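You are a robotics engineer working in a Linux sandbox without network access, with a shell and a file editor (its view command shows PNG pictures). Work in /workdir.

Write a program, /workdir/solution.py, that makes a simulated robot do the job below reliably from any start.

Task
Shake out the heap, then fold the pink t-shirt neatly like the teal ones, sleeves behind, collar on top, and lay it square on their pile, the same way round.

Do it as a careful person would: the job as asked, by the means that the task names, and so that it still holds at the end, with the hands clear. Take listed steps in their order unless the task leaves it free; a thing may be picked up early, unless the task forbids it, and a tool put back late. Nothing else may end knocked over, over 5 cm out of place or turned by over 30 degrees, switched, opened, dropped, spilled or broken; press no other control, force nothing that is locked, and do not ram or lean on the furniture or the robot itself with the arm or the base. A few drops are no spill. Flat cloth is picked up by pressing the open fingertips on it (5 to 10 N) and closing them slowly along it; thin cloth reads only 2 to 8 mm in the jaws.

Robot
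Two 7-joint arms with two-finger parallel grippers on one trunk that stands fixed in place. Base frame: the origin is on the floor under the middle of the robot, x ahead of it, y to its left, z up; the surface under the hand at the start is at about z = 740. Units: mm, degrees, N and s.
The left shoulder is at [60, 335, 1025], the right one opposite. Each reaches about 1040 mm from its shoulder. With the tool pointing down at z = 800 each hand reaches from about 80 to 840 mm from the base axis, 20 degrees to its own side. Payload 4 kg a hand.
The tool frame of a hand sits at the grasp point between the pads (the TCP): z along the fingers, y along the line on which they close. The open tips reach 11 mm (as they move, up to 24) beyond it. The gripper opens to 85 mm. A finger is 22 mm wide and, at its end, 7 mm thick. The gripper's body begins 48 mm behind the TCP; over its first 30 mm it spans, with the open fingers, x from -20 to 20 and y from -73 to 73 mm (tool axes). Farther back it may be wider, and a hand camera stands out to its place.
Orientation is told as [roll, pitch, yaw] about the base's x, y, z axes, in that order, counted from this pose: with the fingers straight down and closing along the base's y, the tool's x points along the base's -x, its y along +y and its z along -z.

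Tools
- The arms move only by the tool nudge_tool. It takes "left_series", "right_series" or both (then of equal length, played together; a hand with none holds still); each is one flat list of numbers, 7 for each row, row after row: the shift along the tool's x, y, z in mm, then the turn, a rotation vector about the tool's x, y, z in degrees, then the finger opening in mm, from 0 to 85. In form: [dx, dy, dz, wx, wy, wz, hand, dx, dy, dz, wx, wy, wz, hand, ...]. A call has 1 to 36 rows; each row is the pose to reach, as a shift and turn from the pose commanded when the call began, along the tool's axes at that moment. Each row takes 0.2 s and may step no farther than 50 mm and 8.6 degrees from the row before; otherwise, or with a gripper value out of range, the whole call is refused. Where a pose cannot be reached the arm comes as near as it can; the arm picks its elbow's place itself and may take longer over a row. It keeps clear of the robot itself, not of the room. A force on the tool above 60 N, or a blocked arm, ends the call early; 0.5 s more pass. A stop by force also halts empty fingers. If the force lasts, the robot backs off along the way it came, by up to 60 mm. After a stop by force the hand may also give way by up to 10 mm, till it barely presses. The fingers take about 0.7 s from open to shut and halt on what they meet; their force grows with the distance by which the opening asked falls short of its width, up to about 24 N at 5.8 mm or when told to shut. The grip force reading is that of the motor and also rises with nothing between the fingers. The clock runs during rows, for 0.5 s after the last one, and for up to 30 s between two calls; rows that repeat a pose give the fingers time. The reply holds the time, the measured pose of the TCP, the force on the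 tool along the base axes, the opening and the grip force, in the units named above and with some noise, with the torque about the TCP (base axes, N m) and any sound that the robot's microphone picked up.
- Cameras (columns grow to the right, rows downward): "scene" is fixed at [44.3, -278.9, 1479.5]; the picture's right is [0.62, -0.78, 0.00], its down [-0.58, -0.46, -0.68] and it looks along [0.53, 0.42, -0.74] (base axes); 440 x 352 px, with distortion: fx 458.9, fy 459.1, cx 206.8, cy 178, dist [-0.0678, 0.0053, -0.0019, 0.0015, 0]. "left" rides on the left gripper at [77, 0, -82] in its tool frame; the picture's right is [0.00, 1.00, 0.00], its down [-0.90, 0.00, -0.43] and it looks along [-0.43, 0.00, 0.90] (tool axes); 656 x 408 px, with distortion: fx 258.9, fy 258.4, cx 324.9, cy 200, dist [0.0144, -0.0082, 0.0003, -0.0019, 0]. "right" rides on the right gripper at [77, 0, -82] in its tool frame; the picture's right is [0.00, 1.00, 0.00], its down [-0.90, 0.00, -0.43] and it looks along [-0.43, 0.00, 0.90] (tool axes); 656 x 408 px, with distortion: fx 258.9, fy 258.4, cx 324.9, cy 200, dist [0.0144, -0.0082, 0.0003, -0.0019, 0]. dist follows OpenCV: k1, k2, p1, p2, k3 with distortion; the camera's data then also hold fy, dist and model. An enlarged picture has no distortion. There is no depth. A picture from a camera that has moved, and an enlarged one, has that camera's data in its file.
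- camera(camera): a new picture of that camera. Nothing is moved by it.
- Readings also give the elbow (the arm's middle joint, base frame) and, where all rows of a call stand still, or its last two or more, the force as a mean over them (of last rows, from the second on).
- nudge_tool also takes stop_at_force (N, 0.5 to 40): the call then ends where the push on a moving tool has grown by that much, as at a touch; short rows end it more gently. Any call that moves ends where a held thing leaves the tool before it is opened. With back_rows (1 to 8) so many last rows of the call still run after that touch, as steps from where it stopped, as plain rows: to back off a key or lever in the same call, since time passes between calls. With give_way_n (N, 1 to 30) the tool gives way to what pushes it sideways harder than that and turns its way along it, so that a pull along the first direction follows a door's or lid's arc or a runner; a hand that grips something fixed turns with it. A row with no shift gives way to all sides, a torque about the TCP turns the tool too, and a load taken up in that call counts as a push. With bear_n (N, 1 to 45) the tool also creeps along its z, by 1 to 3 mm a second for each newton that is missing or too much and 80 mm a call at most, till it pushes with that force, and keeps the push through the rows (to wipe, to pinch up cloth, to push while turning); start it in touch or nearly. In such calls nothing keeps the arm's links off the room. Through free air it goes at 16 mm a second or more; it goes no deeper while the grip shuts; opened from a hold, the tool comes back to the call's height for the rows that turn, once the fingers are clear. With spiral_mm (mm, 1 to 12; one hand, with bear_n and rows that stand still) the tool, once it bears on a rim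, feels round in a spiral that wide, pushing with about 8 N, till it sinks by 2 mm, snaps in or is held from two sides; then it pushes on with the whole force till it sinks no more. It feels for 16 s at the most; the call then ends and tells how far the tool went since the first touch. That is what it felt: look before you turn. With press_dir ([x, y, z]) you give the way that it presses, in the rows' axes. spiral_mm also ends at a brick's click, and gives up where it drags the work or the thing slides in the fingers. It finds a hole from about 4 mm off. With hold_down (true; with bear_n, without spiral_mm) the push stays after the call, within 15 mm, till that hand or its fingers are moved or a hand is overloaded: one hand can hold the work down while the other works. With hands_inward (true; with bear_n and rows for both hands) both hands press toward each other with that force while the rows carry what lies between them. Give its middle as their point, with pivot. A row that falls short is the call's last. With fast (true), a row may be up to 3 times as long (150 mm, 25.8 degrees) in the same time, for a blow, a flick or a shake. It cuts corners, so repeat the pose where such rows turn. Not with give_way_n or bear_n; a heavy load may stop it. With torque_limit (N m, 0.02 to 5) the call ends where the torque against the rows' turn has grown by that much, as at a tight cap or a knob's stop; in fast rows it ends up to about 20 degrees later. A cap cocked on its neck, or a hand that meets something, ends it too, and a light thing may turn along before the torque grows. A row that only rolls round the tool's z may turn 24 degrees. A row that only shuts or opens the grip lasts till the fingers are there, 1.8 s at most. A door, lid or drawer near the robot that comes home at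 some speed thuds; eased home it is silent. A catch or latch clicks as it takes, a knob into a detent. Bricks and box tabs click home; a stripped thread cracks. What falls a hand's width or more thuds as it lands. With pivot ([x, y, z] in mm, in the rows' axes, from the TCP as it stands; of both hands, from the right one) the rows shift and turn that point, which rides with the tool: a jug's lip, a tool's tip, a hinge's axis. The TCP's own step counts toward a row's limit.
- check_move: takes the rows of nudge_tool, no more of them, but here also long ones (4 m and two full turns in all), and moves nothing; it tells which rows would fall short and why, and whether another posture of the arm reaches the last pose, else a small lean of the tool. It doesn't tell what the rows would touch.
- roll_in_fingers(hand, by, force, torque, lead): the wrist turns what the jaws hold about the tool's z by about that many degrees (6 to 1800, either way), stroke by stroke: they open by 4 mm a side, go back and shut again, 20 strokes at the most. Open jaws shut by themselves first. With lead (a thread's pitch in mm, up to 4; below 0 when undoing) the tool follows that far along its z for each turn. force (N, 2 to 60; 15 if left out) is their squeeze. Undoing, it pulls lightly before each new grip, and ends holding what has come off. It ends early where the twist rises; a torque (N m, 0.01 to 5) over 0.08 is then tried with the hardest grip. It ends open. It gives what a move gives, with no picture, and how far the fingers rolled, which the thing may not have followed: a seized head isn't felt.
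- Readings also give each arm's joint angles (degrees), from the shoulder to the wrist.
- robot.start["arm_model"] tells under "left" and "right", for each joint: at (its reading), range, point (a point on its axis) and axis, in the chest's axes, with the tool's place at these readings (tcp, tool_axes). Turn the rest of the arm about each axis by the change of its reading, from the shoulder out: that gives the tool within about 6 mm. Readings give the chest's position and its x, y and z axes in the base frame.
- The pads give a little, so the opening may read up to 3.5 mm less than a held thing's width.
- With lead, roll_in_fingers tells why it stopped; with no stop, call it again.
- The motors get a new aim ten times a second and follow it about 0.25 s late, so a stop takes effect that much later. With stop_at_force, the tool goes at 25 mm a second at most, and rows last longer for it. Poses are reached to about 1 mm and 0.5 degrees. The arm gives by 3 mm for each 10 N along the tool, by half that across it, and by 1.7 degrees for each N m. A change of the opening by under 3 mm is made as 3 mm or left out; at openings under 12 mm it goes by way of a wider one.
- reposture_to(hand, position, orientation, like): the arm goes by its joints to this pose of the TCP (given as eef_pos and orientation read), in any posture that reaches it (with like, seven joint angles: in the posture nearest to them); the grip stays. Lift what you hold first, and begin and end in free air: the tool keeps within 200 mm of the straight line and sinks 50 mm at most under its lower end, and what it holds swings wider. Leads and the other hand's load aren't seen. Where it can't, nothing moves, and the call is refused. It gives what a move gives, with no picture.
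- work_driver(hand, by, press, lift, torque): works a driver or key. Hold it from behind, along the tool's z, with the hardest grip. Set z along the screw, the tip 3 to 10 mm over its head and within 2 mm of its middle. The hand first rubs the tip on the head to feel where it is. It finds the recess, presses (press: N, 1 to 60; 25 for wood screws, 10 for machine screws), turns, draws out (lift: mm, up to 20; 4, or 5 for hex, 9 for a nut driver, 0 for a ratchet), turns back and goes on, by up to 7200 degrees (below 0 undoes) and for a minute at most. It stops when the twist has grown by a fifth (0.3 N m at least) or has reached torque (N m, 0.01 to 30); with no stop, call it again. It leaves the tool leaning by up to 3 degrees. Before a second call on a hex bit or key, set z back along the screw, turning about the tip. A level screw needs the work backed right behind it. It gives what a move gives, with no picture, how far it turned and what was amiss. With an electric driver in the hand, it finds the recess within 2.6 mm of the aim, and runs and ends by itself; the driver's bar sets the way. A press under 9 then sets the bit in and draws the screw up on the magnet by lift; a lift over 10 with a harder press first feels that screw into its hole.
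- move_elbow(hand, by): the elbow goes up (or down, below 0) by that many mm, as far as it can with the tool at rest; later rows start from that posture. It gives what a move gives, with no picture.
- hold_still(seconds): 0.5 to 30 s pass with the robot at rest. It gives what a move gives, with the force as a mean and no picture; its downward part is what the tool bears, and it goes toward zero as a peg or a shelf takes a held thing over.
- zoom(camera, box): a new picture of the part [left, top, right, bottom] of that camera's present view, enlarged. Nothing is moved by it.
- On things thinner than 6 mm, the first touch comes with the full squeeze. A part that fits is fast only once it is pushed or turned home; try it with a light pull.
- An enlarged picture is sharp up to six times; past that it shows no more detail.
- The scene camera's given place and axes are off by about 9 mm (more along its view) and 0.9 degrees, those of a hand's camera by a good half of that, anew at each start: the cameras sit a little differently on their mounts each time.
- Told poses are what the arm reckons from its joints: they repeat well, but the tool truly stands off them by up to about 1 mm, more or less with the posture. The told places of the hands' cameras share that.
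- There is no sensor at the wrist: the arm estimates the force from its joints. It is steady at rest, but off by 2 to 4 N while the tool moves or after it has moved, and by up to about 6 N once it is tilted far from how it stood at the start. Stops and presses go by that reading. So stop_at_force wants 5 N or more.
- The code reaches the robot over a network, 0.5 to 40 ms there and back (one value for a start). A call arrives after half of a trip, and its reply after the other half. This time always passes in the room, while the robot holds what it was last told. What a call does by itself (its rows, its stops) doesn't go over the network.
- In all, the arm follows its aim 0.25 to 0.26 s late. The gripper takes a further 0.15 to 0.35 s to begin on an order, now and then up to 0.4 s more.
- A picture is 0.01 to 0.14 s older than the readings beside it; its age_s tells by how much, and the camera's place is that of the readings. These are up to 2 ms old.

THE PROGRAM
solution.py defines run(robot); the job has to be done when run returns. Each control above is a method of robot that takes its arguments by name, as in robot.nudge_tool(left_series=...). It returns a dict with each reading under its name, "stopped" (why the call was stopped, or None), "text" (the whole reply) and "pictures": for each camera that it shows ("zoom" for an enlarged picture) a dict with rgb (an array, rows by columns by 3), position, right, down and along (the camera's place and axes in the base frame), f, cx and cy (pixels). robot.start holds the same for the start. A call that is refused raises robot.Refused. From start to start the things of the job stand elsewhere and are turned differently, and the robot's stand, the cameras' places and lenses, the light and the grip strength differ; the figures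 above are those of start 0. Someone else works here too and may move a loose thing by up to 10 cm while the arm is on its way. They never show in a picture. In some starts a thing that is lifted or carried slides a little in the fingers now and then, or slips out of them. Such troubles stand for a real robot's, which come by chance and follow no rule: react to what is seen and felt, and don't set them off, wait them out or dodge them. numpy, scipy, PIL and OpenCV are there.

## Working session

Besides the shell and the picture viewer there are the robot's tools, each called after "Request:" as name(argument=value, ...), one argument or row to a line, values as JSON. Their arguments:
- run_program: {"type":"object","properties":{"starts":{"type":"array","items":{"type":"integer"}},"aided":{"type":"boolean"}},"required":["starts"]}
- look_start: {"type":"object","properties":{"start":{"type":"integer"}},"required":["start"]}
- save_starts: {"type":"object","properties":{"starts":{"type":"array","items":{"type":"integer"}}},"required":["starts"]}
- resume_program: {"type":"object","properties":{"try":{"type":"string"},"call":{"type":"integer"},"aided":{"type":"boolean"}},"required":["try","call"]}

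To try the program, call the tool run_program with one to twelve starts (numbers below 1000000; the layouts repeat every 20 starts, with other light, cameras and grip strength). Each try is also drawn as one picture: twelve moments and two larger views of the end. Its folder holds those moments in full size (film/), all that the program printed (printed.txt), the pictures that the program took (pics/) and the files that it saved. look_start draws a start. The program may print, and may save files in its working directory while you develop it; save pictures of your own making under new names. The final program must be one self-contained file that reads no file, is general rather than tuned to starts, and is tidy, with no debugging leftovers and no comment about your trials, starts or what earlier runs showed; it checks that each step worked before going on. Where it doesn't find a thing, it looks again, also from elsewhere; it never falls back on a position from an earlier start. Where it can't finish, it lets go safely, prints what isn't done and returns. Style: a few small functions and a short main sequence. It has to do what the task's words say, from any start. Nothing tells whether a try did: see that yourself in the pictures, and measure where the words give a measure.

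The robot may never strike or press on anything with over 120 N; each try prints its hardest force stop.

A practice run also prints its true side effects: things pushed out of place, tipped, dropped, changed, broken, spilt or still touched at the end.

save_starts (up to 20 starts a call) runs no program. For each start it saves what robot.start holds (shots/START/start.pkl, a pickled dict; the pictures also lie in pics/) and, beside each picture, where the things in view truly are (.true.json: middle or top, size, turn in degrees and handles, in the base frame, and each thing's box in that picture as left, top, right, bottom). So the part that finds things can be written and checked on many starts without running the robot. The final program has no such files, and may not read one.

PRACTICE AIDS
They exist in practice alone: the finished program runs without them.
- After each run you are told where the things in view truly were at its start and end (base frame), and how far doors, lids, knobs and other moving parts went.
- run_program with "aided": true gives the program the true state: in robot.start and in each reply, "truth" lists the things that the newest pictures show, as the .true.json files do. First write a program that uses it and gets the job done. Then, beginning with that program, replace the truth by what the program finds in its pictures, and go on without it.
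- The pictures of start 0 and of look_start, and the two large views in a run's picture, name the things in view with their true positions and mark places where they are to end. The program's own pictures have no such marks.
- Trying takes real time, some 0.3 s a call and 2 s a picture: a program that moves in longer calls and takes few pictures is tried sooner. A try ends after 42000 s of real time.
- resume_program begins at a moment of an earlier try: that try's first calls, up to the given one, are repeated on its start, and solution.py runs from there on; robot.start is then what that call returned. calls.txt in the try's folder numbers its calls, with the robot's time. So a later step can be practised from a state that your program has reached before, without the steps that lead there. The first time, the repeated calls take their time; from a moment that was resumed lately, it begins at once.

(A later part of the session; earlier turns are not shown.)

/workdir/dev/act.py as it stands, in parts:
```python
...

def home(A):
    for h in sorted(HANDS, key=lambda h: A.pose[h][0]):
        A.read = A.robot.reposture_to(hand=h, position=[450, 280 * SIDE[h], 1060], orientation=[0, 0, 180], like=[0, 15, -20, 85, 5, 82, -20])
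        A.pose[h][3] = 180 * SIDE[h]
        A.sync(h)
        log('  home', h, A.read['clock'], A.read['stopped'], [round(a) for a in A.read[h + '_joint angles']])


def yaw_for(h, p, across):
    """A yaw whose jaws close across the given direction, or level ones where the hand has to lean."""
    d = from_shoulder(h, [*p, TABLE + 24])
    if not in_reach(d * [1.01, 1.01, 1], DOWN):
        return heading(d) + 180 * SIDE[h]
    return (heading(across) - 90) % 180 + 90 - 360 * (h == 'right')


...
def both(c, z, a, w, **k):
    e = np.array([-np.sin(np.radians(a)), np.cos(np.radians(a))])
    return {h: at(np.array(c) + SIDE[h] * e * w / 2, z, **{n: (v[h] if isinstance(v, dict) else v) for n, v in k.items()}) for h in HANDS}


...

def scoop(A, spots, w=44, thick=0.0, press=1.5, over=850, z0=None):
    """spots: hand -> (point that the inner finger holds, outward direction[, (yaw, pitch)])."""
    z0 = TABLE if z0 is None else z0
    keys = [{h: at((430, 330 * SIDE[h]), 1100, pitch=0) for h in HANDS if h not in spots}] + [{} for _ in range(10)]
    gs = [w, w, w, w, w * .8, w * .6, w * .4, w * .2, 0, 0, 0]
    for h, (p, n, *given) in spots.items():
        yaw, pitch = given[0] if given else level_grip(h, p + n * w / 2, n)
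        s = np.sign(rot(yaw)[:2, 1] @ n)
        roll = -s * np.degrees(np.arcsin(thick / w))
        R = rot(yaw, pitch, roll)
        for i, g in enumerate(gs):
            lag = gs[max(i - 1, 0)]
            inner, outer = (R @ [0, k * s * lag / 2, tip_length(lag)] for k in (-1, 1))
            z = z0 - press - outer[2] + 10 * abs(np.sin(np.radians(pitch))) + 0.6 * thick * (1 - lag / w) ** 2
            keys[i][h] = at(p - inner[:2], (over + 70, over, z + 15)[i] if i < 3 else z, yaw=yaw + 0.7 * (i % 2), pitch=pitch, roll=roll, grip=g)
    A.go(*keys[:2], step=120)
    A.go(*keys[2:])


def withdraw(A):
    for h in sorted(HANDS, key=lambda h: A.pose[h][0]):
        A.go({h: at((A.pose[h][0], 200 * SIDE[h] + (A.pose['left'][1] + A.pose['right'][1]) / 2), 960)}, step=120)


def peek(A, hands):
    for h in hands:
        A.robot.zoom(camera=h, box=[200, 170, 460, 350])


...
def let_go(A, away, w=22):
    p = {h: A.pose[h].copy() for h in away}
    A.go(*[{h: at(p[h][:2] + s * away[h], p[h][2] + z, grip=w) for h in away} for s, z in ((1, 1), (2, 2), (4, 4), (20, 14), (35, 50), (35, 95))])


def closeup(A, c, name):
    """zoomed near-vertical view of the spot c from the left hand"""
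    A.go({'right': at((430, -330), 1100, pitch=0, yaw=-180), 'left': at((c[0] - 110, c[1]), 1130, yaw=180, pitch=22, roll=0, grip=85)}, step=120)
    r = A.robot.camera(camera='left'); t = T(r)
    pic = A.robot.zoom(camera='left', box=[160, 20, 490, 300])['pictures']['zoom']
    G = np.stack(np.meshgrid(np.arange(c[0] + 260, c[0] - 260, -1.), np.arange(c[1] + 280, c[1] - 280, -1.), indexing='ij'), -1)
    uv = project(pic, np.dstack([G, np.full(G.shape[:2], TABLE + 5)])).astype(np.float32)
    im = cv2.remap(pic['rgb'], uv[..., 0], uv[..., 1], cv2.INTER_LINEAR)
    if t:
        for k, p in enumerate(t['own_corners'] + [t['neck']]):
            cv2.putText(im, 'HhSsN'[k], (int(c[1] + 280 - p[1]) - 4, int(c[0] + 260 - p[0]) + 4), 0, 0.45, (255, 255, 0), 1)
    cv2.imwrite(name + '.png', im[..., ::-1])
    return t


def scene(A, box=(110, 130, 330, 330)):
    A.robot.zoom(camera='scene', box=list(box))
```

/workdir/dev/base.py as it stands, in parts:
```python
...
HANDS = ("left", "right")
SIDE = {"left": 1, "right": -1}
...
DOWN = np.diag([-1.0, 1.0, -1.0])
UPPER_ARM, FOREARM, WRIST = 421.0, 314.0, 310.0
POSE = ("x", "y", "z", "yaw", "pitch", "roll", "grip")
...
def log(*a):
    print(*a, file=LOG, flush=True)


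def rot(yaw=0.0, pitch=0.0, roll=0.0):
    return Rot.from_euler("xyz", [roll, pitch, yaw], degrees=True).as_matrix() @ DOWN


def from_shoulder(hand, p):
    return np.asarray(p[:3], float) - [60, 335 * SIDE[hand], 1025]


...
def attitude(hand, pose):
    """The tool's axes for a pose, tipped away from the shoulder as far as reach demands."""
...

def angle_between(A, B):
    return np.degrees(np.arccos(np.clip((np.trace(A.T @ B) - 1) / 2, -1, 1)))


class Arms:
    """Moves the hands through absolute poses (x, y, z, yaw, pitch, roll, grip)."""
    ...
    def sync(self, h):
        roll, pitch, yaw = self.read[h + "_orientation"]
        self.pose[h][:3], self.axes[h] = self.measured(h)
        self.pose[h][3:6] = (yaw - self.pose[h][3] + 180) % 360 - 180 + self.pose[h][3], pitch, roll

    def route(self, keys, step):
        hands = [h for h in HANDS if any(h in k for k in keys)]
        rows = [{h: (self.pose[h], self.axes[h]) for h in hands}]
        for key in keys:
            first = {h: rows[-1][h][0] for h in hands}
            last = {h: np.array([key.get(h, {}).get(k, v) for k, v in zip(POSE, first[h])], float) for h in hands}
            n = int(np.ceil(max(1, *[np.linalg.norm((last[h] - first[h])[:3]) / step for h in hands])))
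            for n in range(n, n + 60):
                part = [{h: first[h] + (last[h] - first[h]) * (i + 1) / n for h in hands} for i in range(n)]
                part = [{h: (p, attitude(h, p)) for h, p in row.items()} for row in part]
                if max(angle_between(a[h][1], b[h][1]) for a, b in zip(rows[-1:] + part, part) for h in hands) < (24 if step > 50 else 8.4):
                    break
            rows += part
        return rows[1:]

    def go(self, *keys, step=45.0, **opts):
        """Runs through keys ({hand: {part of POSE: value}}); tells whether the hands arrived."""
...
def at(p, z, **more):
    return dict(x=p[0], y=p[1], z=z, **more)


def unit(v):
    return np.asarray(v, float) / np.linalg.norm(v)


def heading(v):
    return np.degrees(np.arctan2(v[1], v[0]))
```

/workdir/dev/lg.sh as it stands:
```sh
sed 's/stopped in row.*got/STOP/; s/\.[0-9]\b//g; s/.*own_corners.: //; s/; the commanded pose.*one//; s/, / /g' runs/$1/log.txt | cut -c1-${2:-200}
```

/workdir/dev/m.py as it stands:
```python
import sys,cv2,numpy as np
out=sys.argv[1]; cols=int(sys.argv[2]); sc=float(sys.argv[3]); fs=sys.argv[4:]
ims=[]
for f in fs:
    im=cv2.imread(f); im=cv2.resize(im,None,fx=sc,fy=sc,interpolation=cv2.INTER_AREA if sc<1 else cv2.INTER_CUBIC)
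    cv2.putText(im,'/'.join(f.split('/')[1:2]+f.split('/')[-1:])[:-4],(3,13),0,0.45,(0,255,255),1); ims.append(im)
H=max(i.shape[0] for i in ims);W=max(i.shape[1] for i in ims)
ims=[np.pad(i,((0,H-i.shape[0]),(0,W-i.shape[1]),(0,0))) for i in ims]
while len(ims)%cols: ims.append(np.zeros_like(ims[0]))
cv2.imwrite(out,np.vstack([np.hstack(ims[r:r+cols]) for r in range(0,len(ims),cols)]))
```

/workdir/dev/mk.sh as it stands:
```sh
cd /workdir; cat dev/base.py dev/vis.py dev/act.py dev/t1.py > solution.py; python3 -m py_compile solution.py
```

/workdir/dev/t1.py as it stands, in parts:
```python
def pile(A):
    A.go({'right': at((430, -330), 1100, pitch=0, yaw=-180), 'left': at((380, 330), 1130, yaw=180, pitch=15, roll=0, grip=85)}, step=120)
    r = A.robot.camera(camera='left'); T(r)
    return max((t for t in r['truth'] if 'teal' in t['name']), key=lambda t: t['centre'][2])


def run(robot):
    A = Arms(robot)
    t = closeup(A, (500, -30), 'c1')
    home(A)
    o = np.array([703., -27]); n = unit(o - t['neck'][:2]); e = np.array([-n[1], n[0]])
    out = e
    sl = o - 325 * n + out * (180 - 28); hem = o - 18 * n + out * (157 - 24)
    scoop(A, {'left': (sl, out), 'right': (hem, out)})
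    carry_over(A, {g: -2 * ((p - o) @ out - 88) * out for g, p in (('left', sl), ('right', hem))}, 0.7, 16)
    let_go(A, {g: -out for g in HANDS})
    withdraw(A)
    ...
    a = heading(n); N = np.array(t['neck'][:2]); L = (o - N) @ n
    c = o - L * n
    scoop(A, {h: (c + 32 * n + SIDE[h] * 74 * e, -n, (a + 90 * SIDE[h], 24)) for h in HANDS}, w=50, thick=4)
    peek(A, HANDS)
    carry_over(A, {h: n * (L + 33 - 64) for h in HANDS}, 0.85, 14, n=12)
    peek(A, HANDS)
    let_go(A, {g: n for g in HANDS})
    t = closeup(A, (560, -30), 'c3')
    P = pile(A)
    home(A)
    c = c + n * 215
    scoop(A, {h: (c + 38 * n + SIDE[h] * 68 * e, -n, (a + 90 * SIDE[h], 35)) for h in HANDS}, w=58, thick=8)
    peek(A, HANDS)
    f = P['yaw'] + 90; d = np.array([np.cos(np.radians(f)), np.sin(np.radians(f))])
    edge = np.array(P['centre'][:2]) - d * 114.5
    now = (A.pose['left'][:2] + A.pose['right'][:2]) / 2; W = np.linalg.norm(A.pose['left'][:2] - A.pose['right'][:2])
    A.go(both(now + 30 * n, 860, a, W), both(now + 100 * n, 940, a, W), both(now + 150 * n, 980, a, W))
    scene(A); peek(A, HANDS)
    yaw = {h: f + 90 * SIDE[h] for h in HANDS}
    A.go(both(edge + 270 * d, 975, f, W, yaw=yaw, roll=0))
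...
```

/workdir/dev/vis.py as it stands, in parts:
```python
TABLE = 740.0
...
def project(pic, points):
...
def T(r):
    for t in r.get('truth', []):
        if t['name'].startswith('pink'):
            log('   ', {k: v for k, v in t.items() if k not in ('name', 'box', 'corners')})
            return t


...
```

View /workdir/view/a.png

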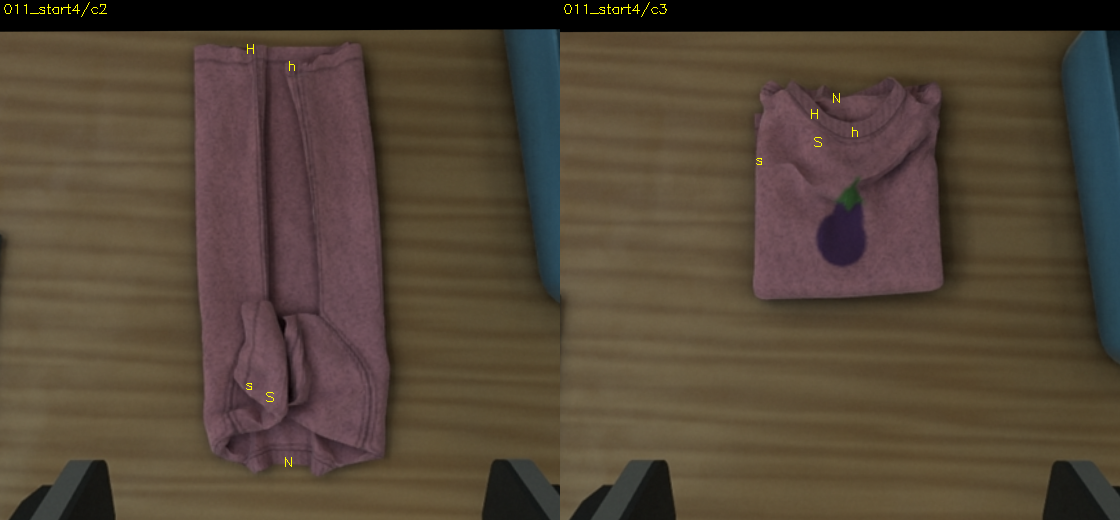

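```bash
cd /workdir; sed -n 96,112p runs/011_start4/calls.txt; python3 - <<'E'
s=open('dev/base.py').read()
s=s.replace('''def angle_between''','''def posture(hand, position, R, swivel):
    """Joint angles for a tool pose, with the elbow swung outward from straight up by `swivel` degrees."""
    mirror = np.diag([1.0, SIDE[hand], 1.0])
    R = mirror @ R @ mirror
    w = mirror @ from_shoulder(hand, position) - WRIST * R[:, 2]
    n = np.clip(np.linalg.norm(w), 250, 725)
    rise = np.arccos((n * n + UPPER_ARM ** 2 - FOREARM ** 2) / (2 * n * UPPER_ARM))
    bend = np.arccos((n * n - UPPER_ARM ** 2 - FOREARM ** 2) / (2 * FOREARM * UPPER_ARM))
    aim = Rot.from_euler("ZYZ", [np.arctan2(w[1], w[0]), np.arccos(unit(w)[2]), -np.radians(swivel)])
    upper = aim * Rot.from_euler("Y", -rise)
    wrist = (upper * Rot.from_euler("Y", bend)).inv() * Rot.from_matrix(R @ np.diag([-1, -1, 1]))
    (q1, q2, q3), (q5, q6, q7) = (forward_euler(r) for r in (upper, wrist))
    return [-q1, q2, q3, float(np.degrees(bend)), q5, q6, q7]


def forward_euler(rotation):
    a, b, c = rotation.as_euler("ZYZ", degrees=True).tolist()
    return (a, b, c) if abs(a) < 100 else (a % 360 - 180, -b, c % 360 - 180)


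def angle_between''')
s=s.replace('''    def route(self''','''    def place(self, h, swivel=0.0, **key):
        """Brings an empty hand to a pose in free air, with a known posture of the arm."""
        pose = np.array([key.get(k, v) for k, v in zip(POSE, self.pose[h])], float)
        R = attitude(h, pose)
        angles = Rot.from_matrix(R @ DOWN).as_euler("xyz", degrees=True)
        like = posture(h, pose, R, swivel)
        self.read = self.robot.reposture_to(hand=h, position=pose[:3].tolist(), orientation=angles.tolist(), like=like)
        self.pose[h][3] = pose[3]
        self.sync(h)
        log("  place", h[0], self.read["clock"], self.read["stopped"] or "", self.read[h + "_eef_pos"], np.round(like), [round(a) for a in self.read[h + "_joint angles"]])

    def route(self''')
open('dev/base.py','w').write(s)
s=open('dev/act.py').read()
i=s.index('def home');j=s.index('def yaw_for')
s=s[:i]+'''def park(A, hands=HANDS):
    for h in sorted(hands, key=lambda h: A.pose[h][0]):
        A.place(h, **at((470, 280 * SIDE[h]), 1040, yaw=180 * SIDE[h], pitch=0, roll=0))


'''+s[j:]
s=s.replace('''    A.go(*keys[:2], step=120)
    A.go(*keys[2:])
''','''    park(A)
    for h in sorted(spots, key=lambda h: -keys[0][h]["x"]):
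        A.place(h, swivel=swivel.get(h, 0), **keys[0][h])
    A.go(*keys[1:2], step=120)
    A.go(*keys[2:])
''').replace('over=850, z0=None):','over=850, z0=None, swivel={}):')
open('dev/act.py','w').write(s)
s=open('dev/t1.py').read()
i=s.index('    t = closeup(A, (500, -30), \'c1\')');j=s.index('    scoop(A, {h: (c + 38')
s=s[:i]+'''    P = pile(A)
    n = unit([405, 10]); e = np.array([-n[1], n[0]]); a = heading(n); c = np.array([521., -29])
'''+s[j:]
open('dev/t1.py','w').write(s)
E
sh dev/mk.sh; cd /tmp; python3 - <<'E'
import sys; sys.path.insert(0,'/workdir/dev')
import base as B, kin, numpy as np
for h in B.HANDS:
  for p,R,sw in (((450,280*B.SIDE[h],1060),B.rot(180),0),((670,-120*B.SIDE[h],900),B.rot(180,20),30),((330,60*B.SIDE[h],900),B.rot(90*B.SIDE[h],30),0)):
    q=B.posture(h,p,R,sw); pp,RR,P,A=kin.fk(h,q); print(h,np.round(q),np.round(pp-p),round(B.angle_between(R,RR),1),np.round(P[3]))
E
```

```text
96 149.4 s nudge_tool
97 149.4 s zoom
98 149.4 s zoom
99 152.3 s nudge_tool
100 152.3 s zoom
101 152.4 s zoom
102 154.9 s nudge_tool
103 158.6 s nudge_tool
104 158.6 s camera
105 158.6 s zoom
106 161.2 s nudge_tool
107 161.2 s camera
108 166.1 s reposture_to
109 167.8 s reposture_to
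110 169.8 s nudge_tool
111 171.7 s nudge_tool
112 171.8 s zoom
left [ 8. 12. -0. 90.  0. 78. -8.] [ 0. -6. -0.] 0.0 [ 147.  323. 1436.]
left [ 33.  63. -33.  36.  46.  74. -55.] [-2. -3.  6.] 0.0 [ 375.  129. 1219.]
left [ 24.  17.  -0. 129. -55.  34. 113.] [-0. -6. -0.] 0.0 [ 171.  286. 1428.]
right [ 8. 12. -0. 90.  0. 78. -8.] [0. 6. 0.] 0.0 [ 147. -323. 1436.]
right [ 33.  63. -33.  36.  46.  74. -55.] [-2.  3.  6.] 0.0 [ 375. -129. 1219.]
right [ 24.  17.  -0. 129. -55.  34. 113.] [-0.  6. -0.] 0.0 [ 171. -286. 1428.]
```

Request:
resume_program(
  try="011_start4",
  call=105,
  aided=true,
)

```text
start 4: the program ran to its end; ended at 200 s after 26 calls; force stops 0; side effects: none; picture: runs/012_start4/film.png
truly, at the start (base frame, mm): pink t-shirt middle [430.0, -37.0, 768.0], its own corners (two of the hem, then the upper outer ends) [[365.0, -27.0, 742.0], [405.0, -110.0, 742.0], [438.0, -133.0, 741.0], [375.0, 39.0, 741.0]], the middle of its top edge [531.0, -45.0, 742.0], 20% lying open; washing tub middle [634.0, -388.0, 780.0], turned -172.0 degrees; folded teal t-shirt middle [416.0, 388.0, 779.0], turned -95.0 degrees; folded teal t-shirt middle [425.0, 386.0, 758.0], turned -98.0 degrees; ironing pad middle [421.0, 392.0, 744.0], turned -96.0 degrees
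truly, at the end (base frame, mm): pink t-shirt middle [420.0, 382.0, 803.0], its own corners (two of the hem, then the upper outer ends) [[508.0, 405.0, 802.0], [485.0, 345.0, 799.0], [488.0, 384.0, 795.0], [476.0, 454.0, 807.0]], the middle of its top edge [531.0, 378.0, 789.0], 29% lying open; folded teal t-shirt middle [415.0, 388.0, 779.0], turned -95.0 degrees; folded teal t-shirt middle [425.0, 386.0, 758.0], turned -98.0 degrees; washing tub middle [634.0, -388.0, 780.0], turned -172.0 degrees; ironing pad middle [421.0, 392.0, 744.0], turned -96.0 degrees
```

```bash
cd /workdir; sh dev/lg.sh 012_start4 200 | sed -n '4,20p'; ls runs/012_start4/pics | grep png | tr '\n' ' '; python3 dev/m.py view/a.png 4 0.7 $(ls runs/012_start4/pics/*_zoom.png runs/012_start4/pics/*scene.png | sort) runs/012_start4/c4.png
```

```text
  place r 167  [470 -279 1040] [ 8. 15. -0. 90.  0. 75. -8.] [6 15 -1 90 0 75 -7]
  place r 174  [529 -105 920] [  7.  30.   0. 104. -51.  45. 119.] [4 30 -3 105 -50 45 119]
  place l 181  [526 47 920] [ 15.  30.  -0. 105. -53.  39. 112.] [13 30 -2 105 -52 38 111]
  rows 1 real 1 dt 1 clock 182  ('l' [525 48 850] 58 [0 -2 -1] [10 37 -7 108 -62 30 126]) ('r' [529 -105 849] 58 [0 -1 -0] [2 38 -7 108 -56 37 130])
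  rows 10 real 45 dt 2 clock 184  ('l' [552 51 770] 6 [-0 -3 3] [5 50 -12 104 -68 25 138]) ('r' [556 -107 771] 6 [-0 -2 7] [-1 50 -10 104 -62 31 140])
  rows 8 real 46 dt 2 clock 186  ('l' [703 56 979] 6 [-0 -3 -2] [13 46 8 60 -43 66 94]) ('r' [707 -105 979] 6 [0 0 0] [7 47 6 58 -41 70 98])
  rows 10 real 46 dt 2 clock 189  ('l' [579 455 975] 6 [1 -4 -2] [-26 48 9 57 -34 98 130]) ('r' [563 294 973] 6 [1 -2 0] [45 56 10 40 -36 62 54])
  rows 9 real 55 dt 2 clock 191  ('l' [349 476 830] 6 [1 -1 0] [-40 40 10 107 -28 67 164]) ('r' [332 313 830] 6 [-0 -0 0] [60 48 -2 88 -48 17 67])
  rows 6 real 34 dt 2 clock 194  ('l' [313 479 925] 35 [0 -1 -1] [-45 28 8 106 -22 78 159]) ('r' [298 317 924] 34 [0 -1 0] [70 38 10 86 -40 28 52])
  rows 2 real 1 dt 1 clock 195  ('r' [298 198 959] 34 [1 -2 0] [61 24 5 105 -44 26 64])
  rows 1 real 1 dt 0 clock 196  ('l' [314 539 960] 35 [1 -2 -2] [-49 30 9 94 -20 89 160])
  rows 5 real 4 dt 3 clock 199  ('l' [307 389 1129] 85 [0 -4 0] [-60 -26 -16 112 -23 77 46]) ('r' [432 -329 1100] 34 [0 -0 2] [46 11 58 89 -9 85 11])
[[508 405 802] [485 345 799] [488 384 795] [476 454 807]] 'lies_open': 0.29 'neck': [531 378 789]}
133_zoom.png 135_left.png 145_zoom.png 146_zoom.png 148_zoom.png 149_zoom.png 150_zoom.png 152_scene.png 154_zoom.png 155_zoom.png 161_left.png 162_zoom.png 163_scene.png 
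```

View /workdir/view/a.png

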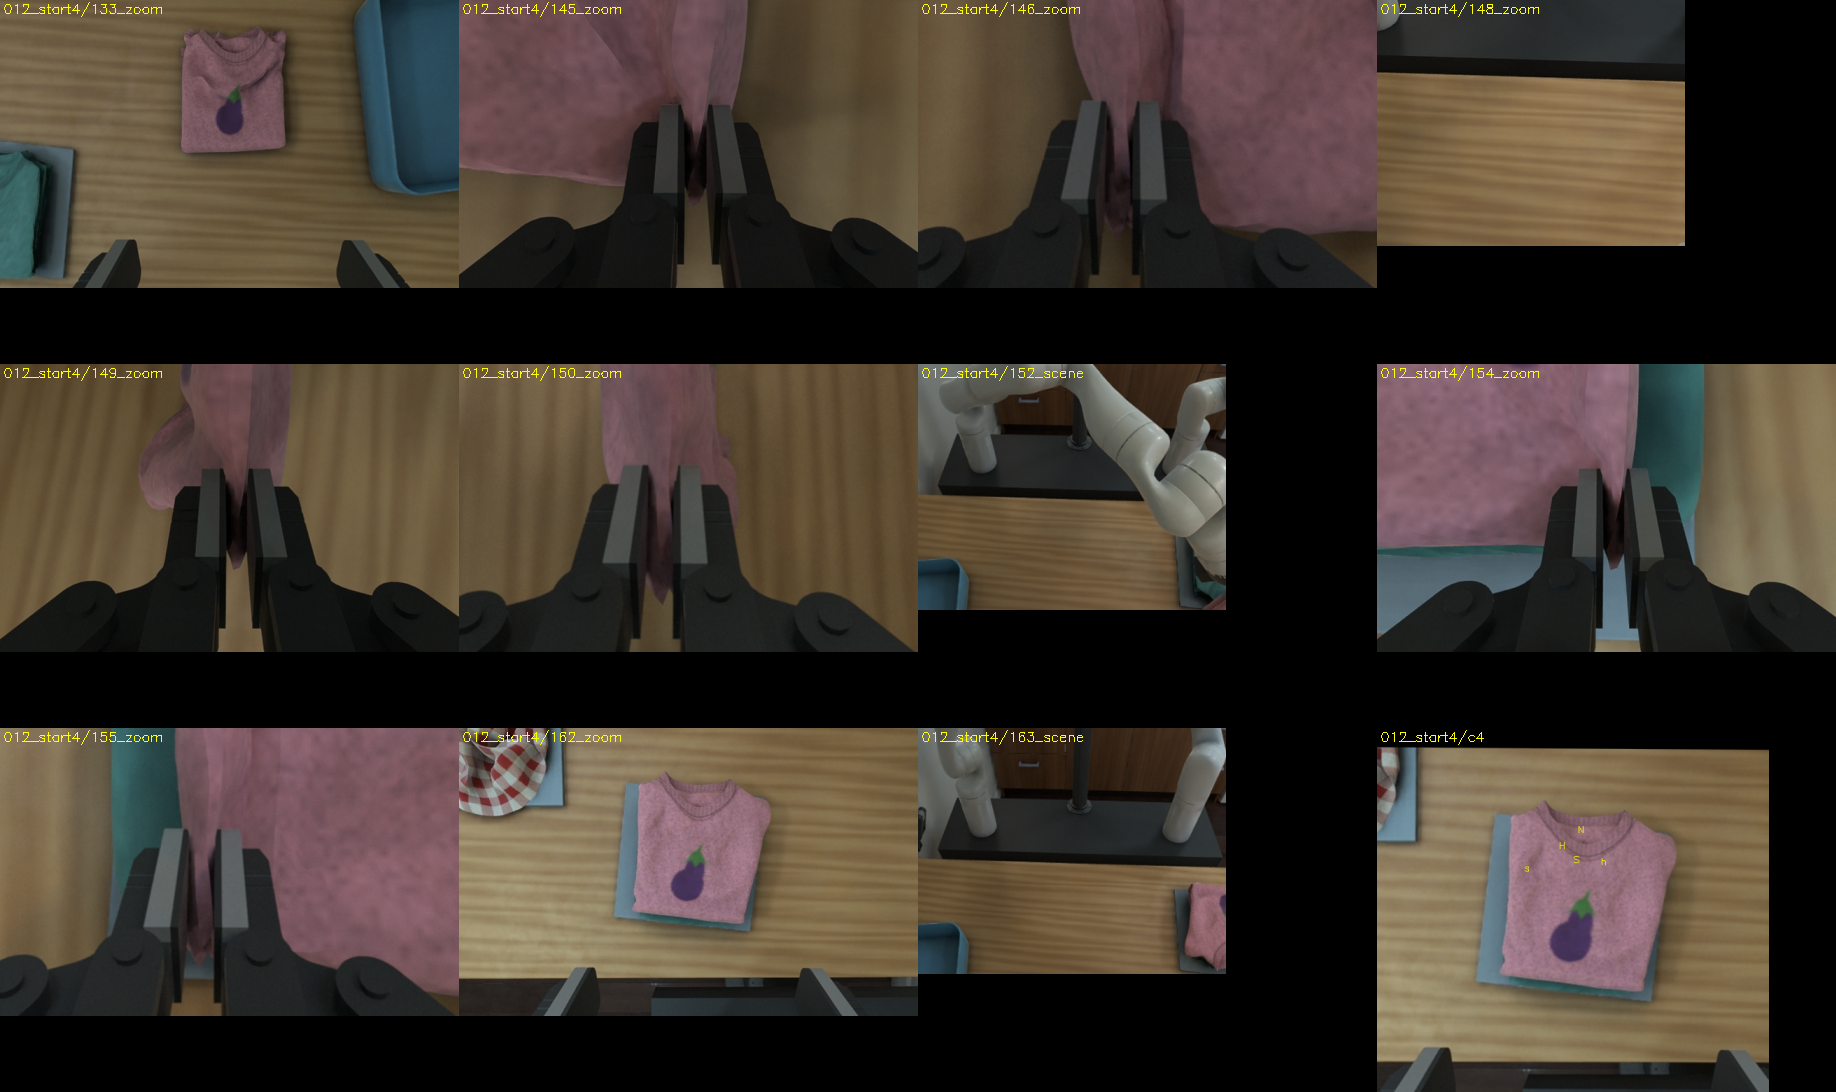

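```bash
cd /workdir; python3 - <<'E'
s=open('dev/act.py').read()
i=s.index('def closeup');j=s.index('def scene')
s=s[:i]+'''def closeup(A, c, name, z=TABLE + 5):
    """zoomed near-vertical view of the spot c from the left hand"""
    park(A, ['right'])
    A.place('left', **at((c[0] - 110, c[1]), 1130, yaw=180, pitch=22, roll=0))
    A.go({'left': dict(grip=85)})
    r = A.robot.camera(camera='left'); t = T(r)
    pic = A.robot.zoom(camera='left', box=[160, 20, 490, 300])['pictures']['zoom']
    G = np.stack(np.meshgrid(np.arange(c[0] + 260, c[0] - 260, -1.), np.arange(c[1] + 280, c[1] - 280, -1.), indexing='ij'), -1)
    uv = project(pic, np.dstack([G, np.full(G.shape[:2], z)])).astype(np.float32)
    im = cv2.remap(pic['rgb'], uv[..., 0], uv[..., 1], cv2.INTER_LINEAR)
    px = lambda p: (int(c[1] + 280 - p[1]), int(c[0] + 260 - p[0]))
    if t:
        for k, p in enumerate(t['own_corners'] + [t['neck']]):
            cv2.putText(im, 'HhSsN'[k], (px(p)[0] - 4, px(p)[1] + 4), 0, 0.45, (255, 255, 0), 1)
    for P in r.get('truth', []):
        if 'teal' in P['name'] and P['centre'][2] > 770 and z > 780:
            e = np.array([np.cos(np.radians(P['yaw'])), np.sin(np.radians(P['yaw']))]); n = np.array([-e[1], e[0]])
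            cv2.polylines(im, [np.array([px(P['centre'][:2] + i * 94.5 * e + j * 114.5 * n) for i, j in ((1, 1), (1, -1), (-1, -1), (-1, 1))])], True, (0, 255, 255))
    cv2.imwrite(name + '.png', im[..., ::-1])
    return t


def oblique(A, c):
    """low side view of the spot c from the right hand"""
    park(A, ['left'])
    A.go({'left': dict(x=300, y=500, z=1100)}, step=120)
    A.place('right', **at((c[0] - 40, c[1] - 260), 860, yaw=-90, pitch=62, roll=0))
    A.go({'right': dict(grip=85)})
    A.robot.zoom(camera='right', box=[180, 60, 470, 260])


'''+s[j:]
open('dev/act.py','w').write(s)
E
cat > dev/t1.py <<'E'

def run(robot):
    A = Arms(robot)
    P = dict(yaw=-95, centre=[416, 388])
    n = unit([405, 10]); e = np.array([-n[1], n[0]]); a = heading(n); c = np.array([672., -27])
    scoop(A, {h: (c + SIDE[h] * 66 * e, n, (a + 90 * SIDE[h], 35)) for h in HANDS}, w=70, thick=8)
    peek(A, HANDS)
    f = P['yaw'] + 90; d = np.array([np.cos(np.radians(f)), np.sin(np.radians(f))])
    edge = np.array(P['centre'][:2]) - d * 114.5
    now = (A.pose['left'][:2] + A.pose['right'][:2]) / 2; W = np.linalg.norm(A.pose['left'][:2] - A.pose['right'][:2])
    A.go(both(now - 30 * n, 860, a, W), both(now - 90 * n, 925, a, W), both(now - 150 * n, 960, a, W))
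    scene(A, (120, 150, 320, 350))
    yaw = {h: f + 90 * SIDE[h] for h in HANDS}
    A.go(both(edge - 35 * d, 950, f, W, yaw=yaw, roll=0))
    A.go(*[both(edge + u * d, z + 25, f, W) for u, z in ((-20, 910), (70, 900), (130, 865), (162, 825), (172, 806))])
    peek(A, HANDS)
    let_go(A, {g: d for g in HANDS}, w=35)
    withdraw(A)
    closeup(A, P['centre'][:2], 'c4', 802)
    oblique(A, P['centre'][:2])
E
sh dev/mk.sh
```

```text
(no output)
```

Request:
resume_program(
  try="011_start4",
  call=105,
  aided=true,
)

```text
start 4: the program ran to its end; ended at 220 s after 27 calls; force stops 0; side effects: none; picture: runs/013_start4/film.png
truly, at the start (base frame, mm): pink t-shirt middle [430.0, -37.0, 768.0], its own corners (two of the hem, then the upper outer ends) [[365.0, -27.0, 742.0], [405.0, -110.0, 742.0], [438.0, -133.0, 741.0], [375.0, 39.0, 741.0]], the middle of its top edge [531.0, -45.0, 742.0], 20% lying open; washing tub middle [634.0, -388.0, 780.0], turned -172.0 degrees; folded teal t-shirt middle [416.0, 388.0, 779.0], turned -95.0 degrees; folded teal t-shirt middle [425.0, 386.0, 758.0], turned -98.0 degrees; ironing pad middle [421.0, 392.0, 744.0], turned -96.0 degrees
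truly, at the end (base frame, mm): pink t-shirt middle [415.0, 380.0, 804.0], its own corners (two of the hem, then the upper outer ends) [[491.0, 407.0, 795.0], [474.0, 365.0, 799.0], [467.0, 400.0, 813.0], [443.0, 465.0, 800.0]], the middle of its top edge [524.0, 378.0, 791.0], 27% lying open; folded teal t-shirt middle [416.0, 388.0, 779.0], turned -95.0 degrees; folded teal t-shirt middle [425.0, 386.0, 758.0], turned -98.0 degrees; ironing pad middle [421.0, 392.0, 744.0], turned -96.0 degrees
```

```bash
cd /workdir; sh dev/lg.sh 013_start4 200 | sed -n '5,12p;$p'; python3 dev/m.py view/a.png 4 0.7 $(ls runs/013_start4/pics/*_zoom.png | sort | tail -n +2) runs/013_start4/c4.png
```

```text
  rows 1 real 2 dt 2 clock 177  ('l' [707 46 849] 70 [2 -3 -1] [8 66 -2 42 -35 75 91]) ('r' [710 -98 849] 70 [-0 -1 2] [4 69 -1 36 -35 84 96])
  rows 10 real 75 dt 3 clock 181  ('l' [673 51 769] 6 [3 -1 1] [7 67 -3 56 -37 63 101]) ('r' [678 -105 771] 6 [-0 -1 7] [3 68 -3 53 -35 69 105])
  rows 7 real 66 dt 2 clock 184  ('l' [522 48 959] 6 [1 -2 -0] [9 34 -5 87 -38 62 97]) ('r' [528 -110 959] 6 [-0 -1 1] [3 35 -3 86 -36 69 104])
  rows 12 real 95 dt 3 clock 187  ('l' [273 478 948] 6 [1 -2 -0] [-47 23 11 109 -20 81 162]) ('r' [259 319 950] 6 [0 -1 -0] [73 35 7 87 -31 28 40])
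  rows 9 real 63 dt 2 clock 190  ('l' [480 460 829] 6 [0 -2 -1] [-32 48 7 87 -32 73 149]) ('r' [466 302 831] 6 [-1 -1 0] [47 55 -4 70 -35 30 64])
  rows 6 real 43 dt 2 clock 192  ('l' [513 458 924] 34 [2 -1 -0] [-30 43 6 77 -30 86 139]) ('r' [500 300 925] 35 [-0 -1 0] [47 51 1 59 -31 45 56])
  rows 2 real 1 dt 0 clock 193  ('r' [500 179 959] 35 [-0 -1 1] [36 38 -3 79 -35 43 69])
  rows 1 real 1 dt 0 clock 194  ('l' [513 518 957] 34 [1 -3 -2] [-34 46 8 65 -29 97 140])
  rows 1 real 2 dt 1 clock 220  ('r' [377 128 860] 85 [-0 -2 -0] [29 47 -2 122 66 -56 -11])
```

View /workdir/view/a.png

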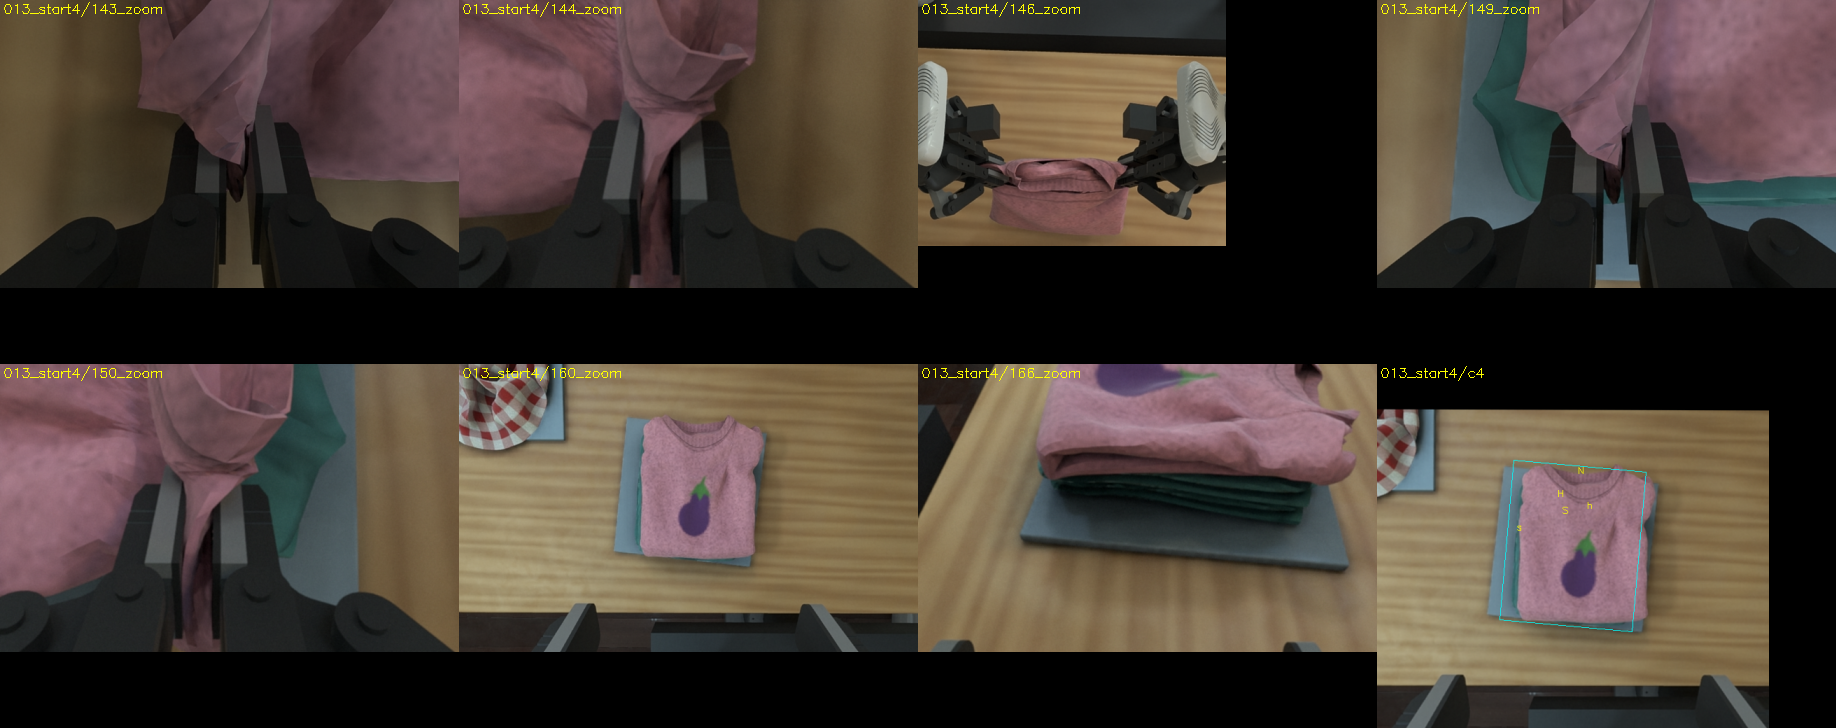

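```bash
cd /workdir; python3 - <<'E'
import cv2,numpy as np
a=cv2.imread('runs/013_start4/c4.png')[40:360,130:440]; b=cv2.imread('runs/013_start4/pics/166_zoom.png')
a=cv2.resize(a,None,fx=1.6,fy=1.6); b=cv2.resize(b,(int(b.shape[1]*a.shape[0]/b.shape[0]),a.shape[0]))
cv2.imwrite('view/a.png',np.hstack([a,b]))
E
```

```text
(no output)
```

View /workdir/view/a.png

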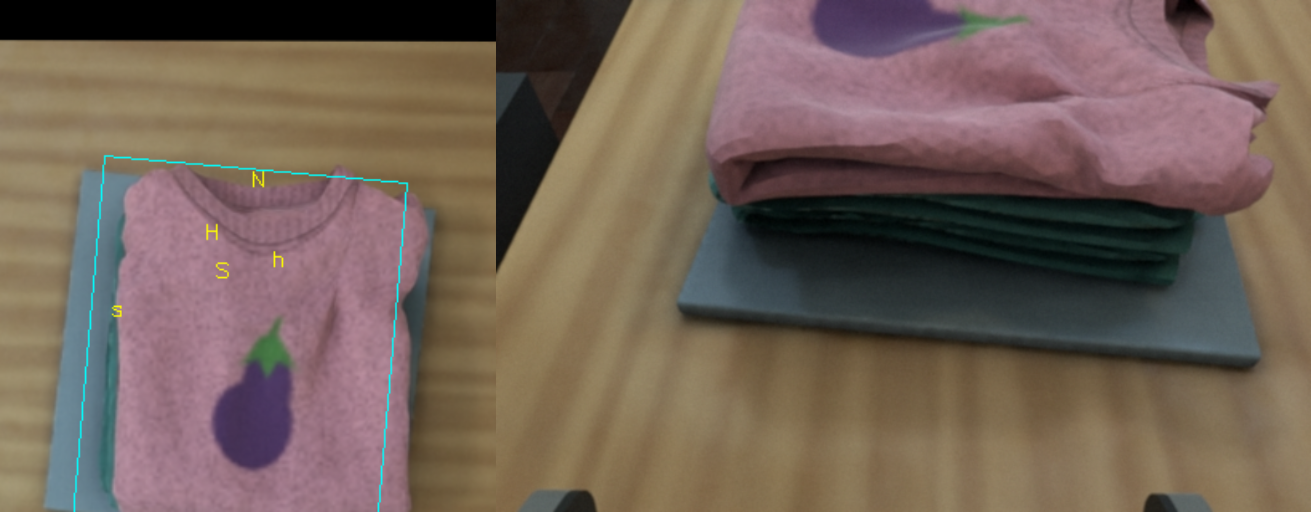

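```bash
cd /workdir; cat > dev/t1.py <<'E'

def run(robot):
    A = Arms(robot)
    park(A, ['right']); park(A, ['left'])
    def shot(name, p, z, yaw, boxes):
        A.place('left', **at(p, z, yaw=yaw, pitch=22, roll=0))
        out = {}
        r = robot.camera(camera='left'); out['wide'] = r['pictures']['left']; out['truth'] = r.get('truth')
        for i, b in enumerate(boxes):
            out['zoom%d' % i] = robot.zoom(camera='left', box=b)['pictures']['zoom']
        out['read'] = {k: v for k, v in r.items() if k.startswith('left')}
        import pickle; pickle.dump(out, open(name + '.pkl', 'wb'))
        return out
    o = shot('a', (400, 0), 1250, 180, [[160, 20, 490, 300]])
    shot('b', (441, 41), 1250, 90, [[160, 20, 490, 300]])
    P = [t for t in o['truth'] if 'teal' in t['name']][0]['centre']
    shot('c', (P[0] - 70, P[1]), 1130, 180, [[200, 60, 450, 300]])
E
sh dev/mk.sh
```

```text
(no output)
```

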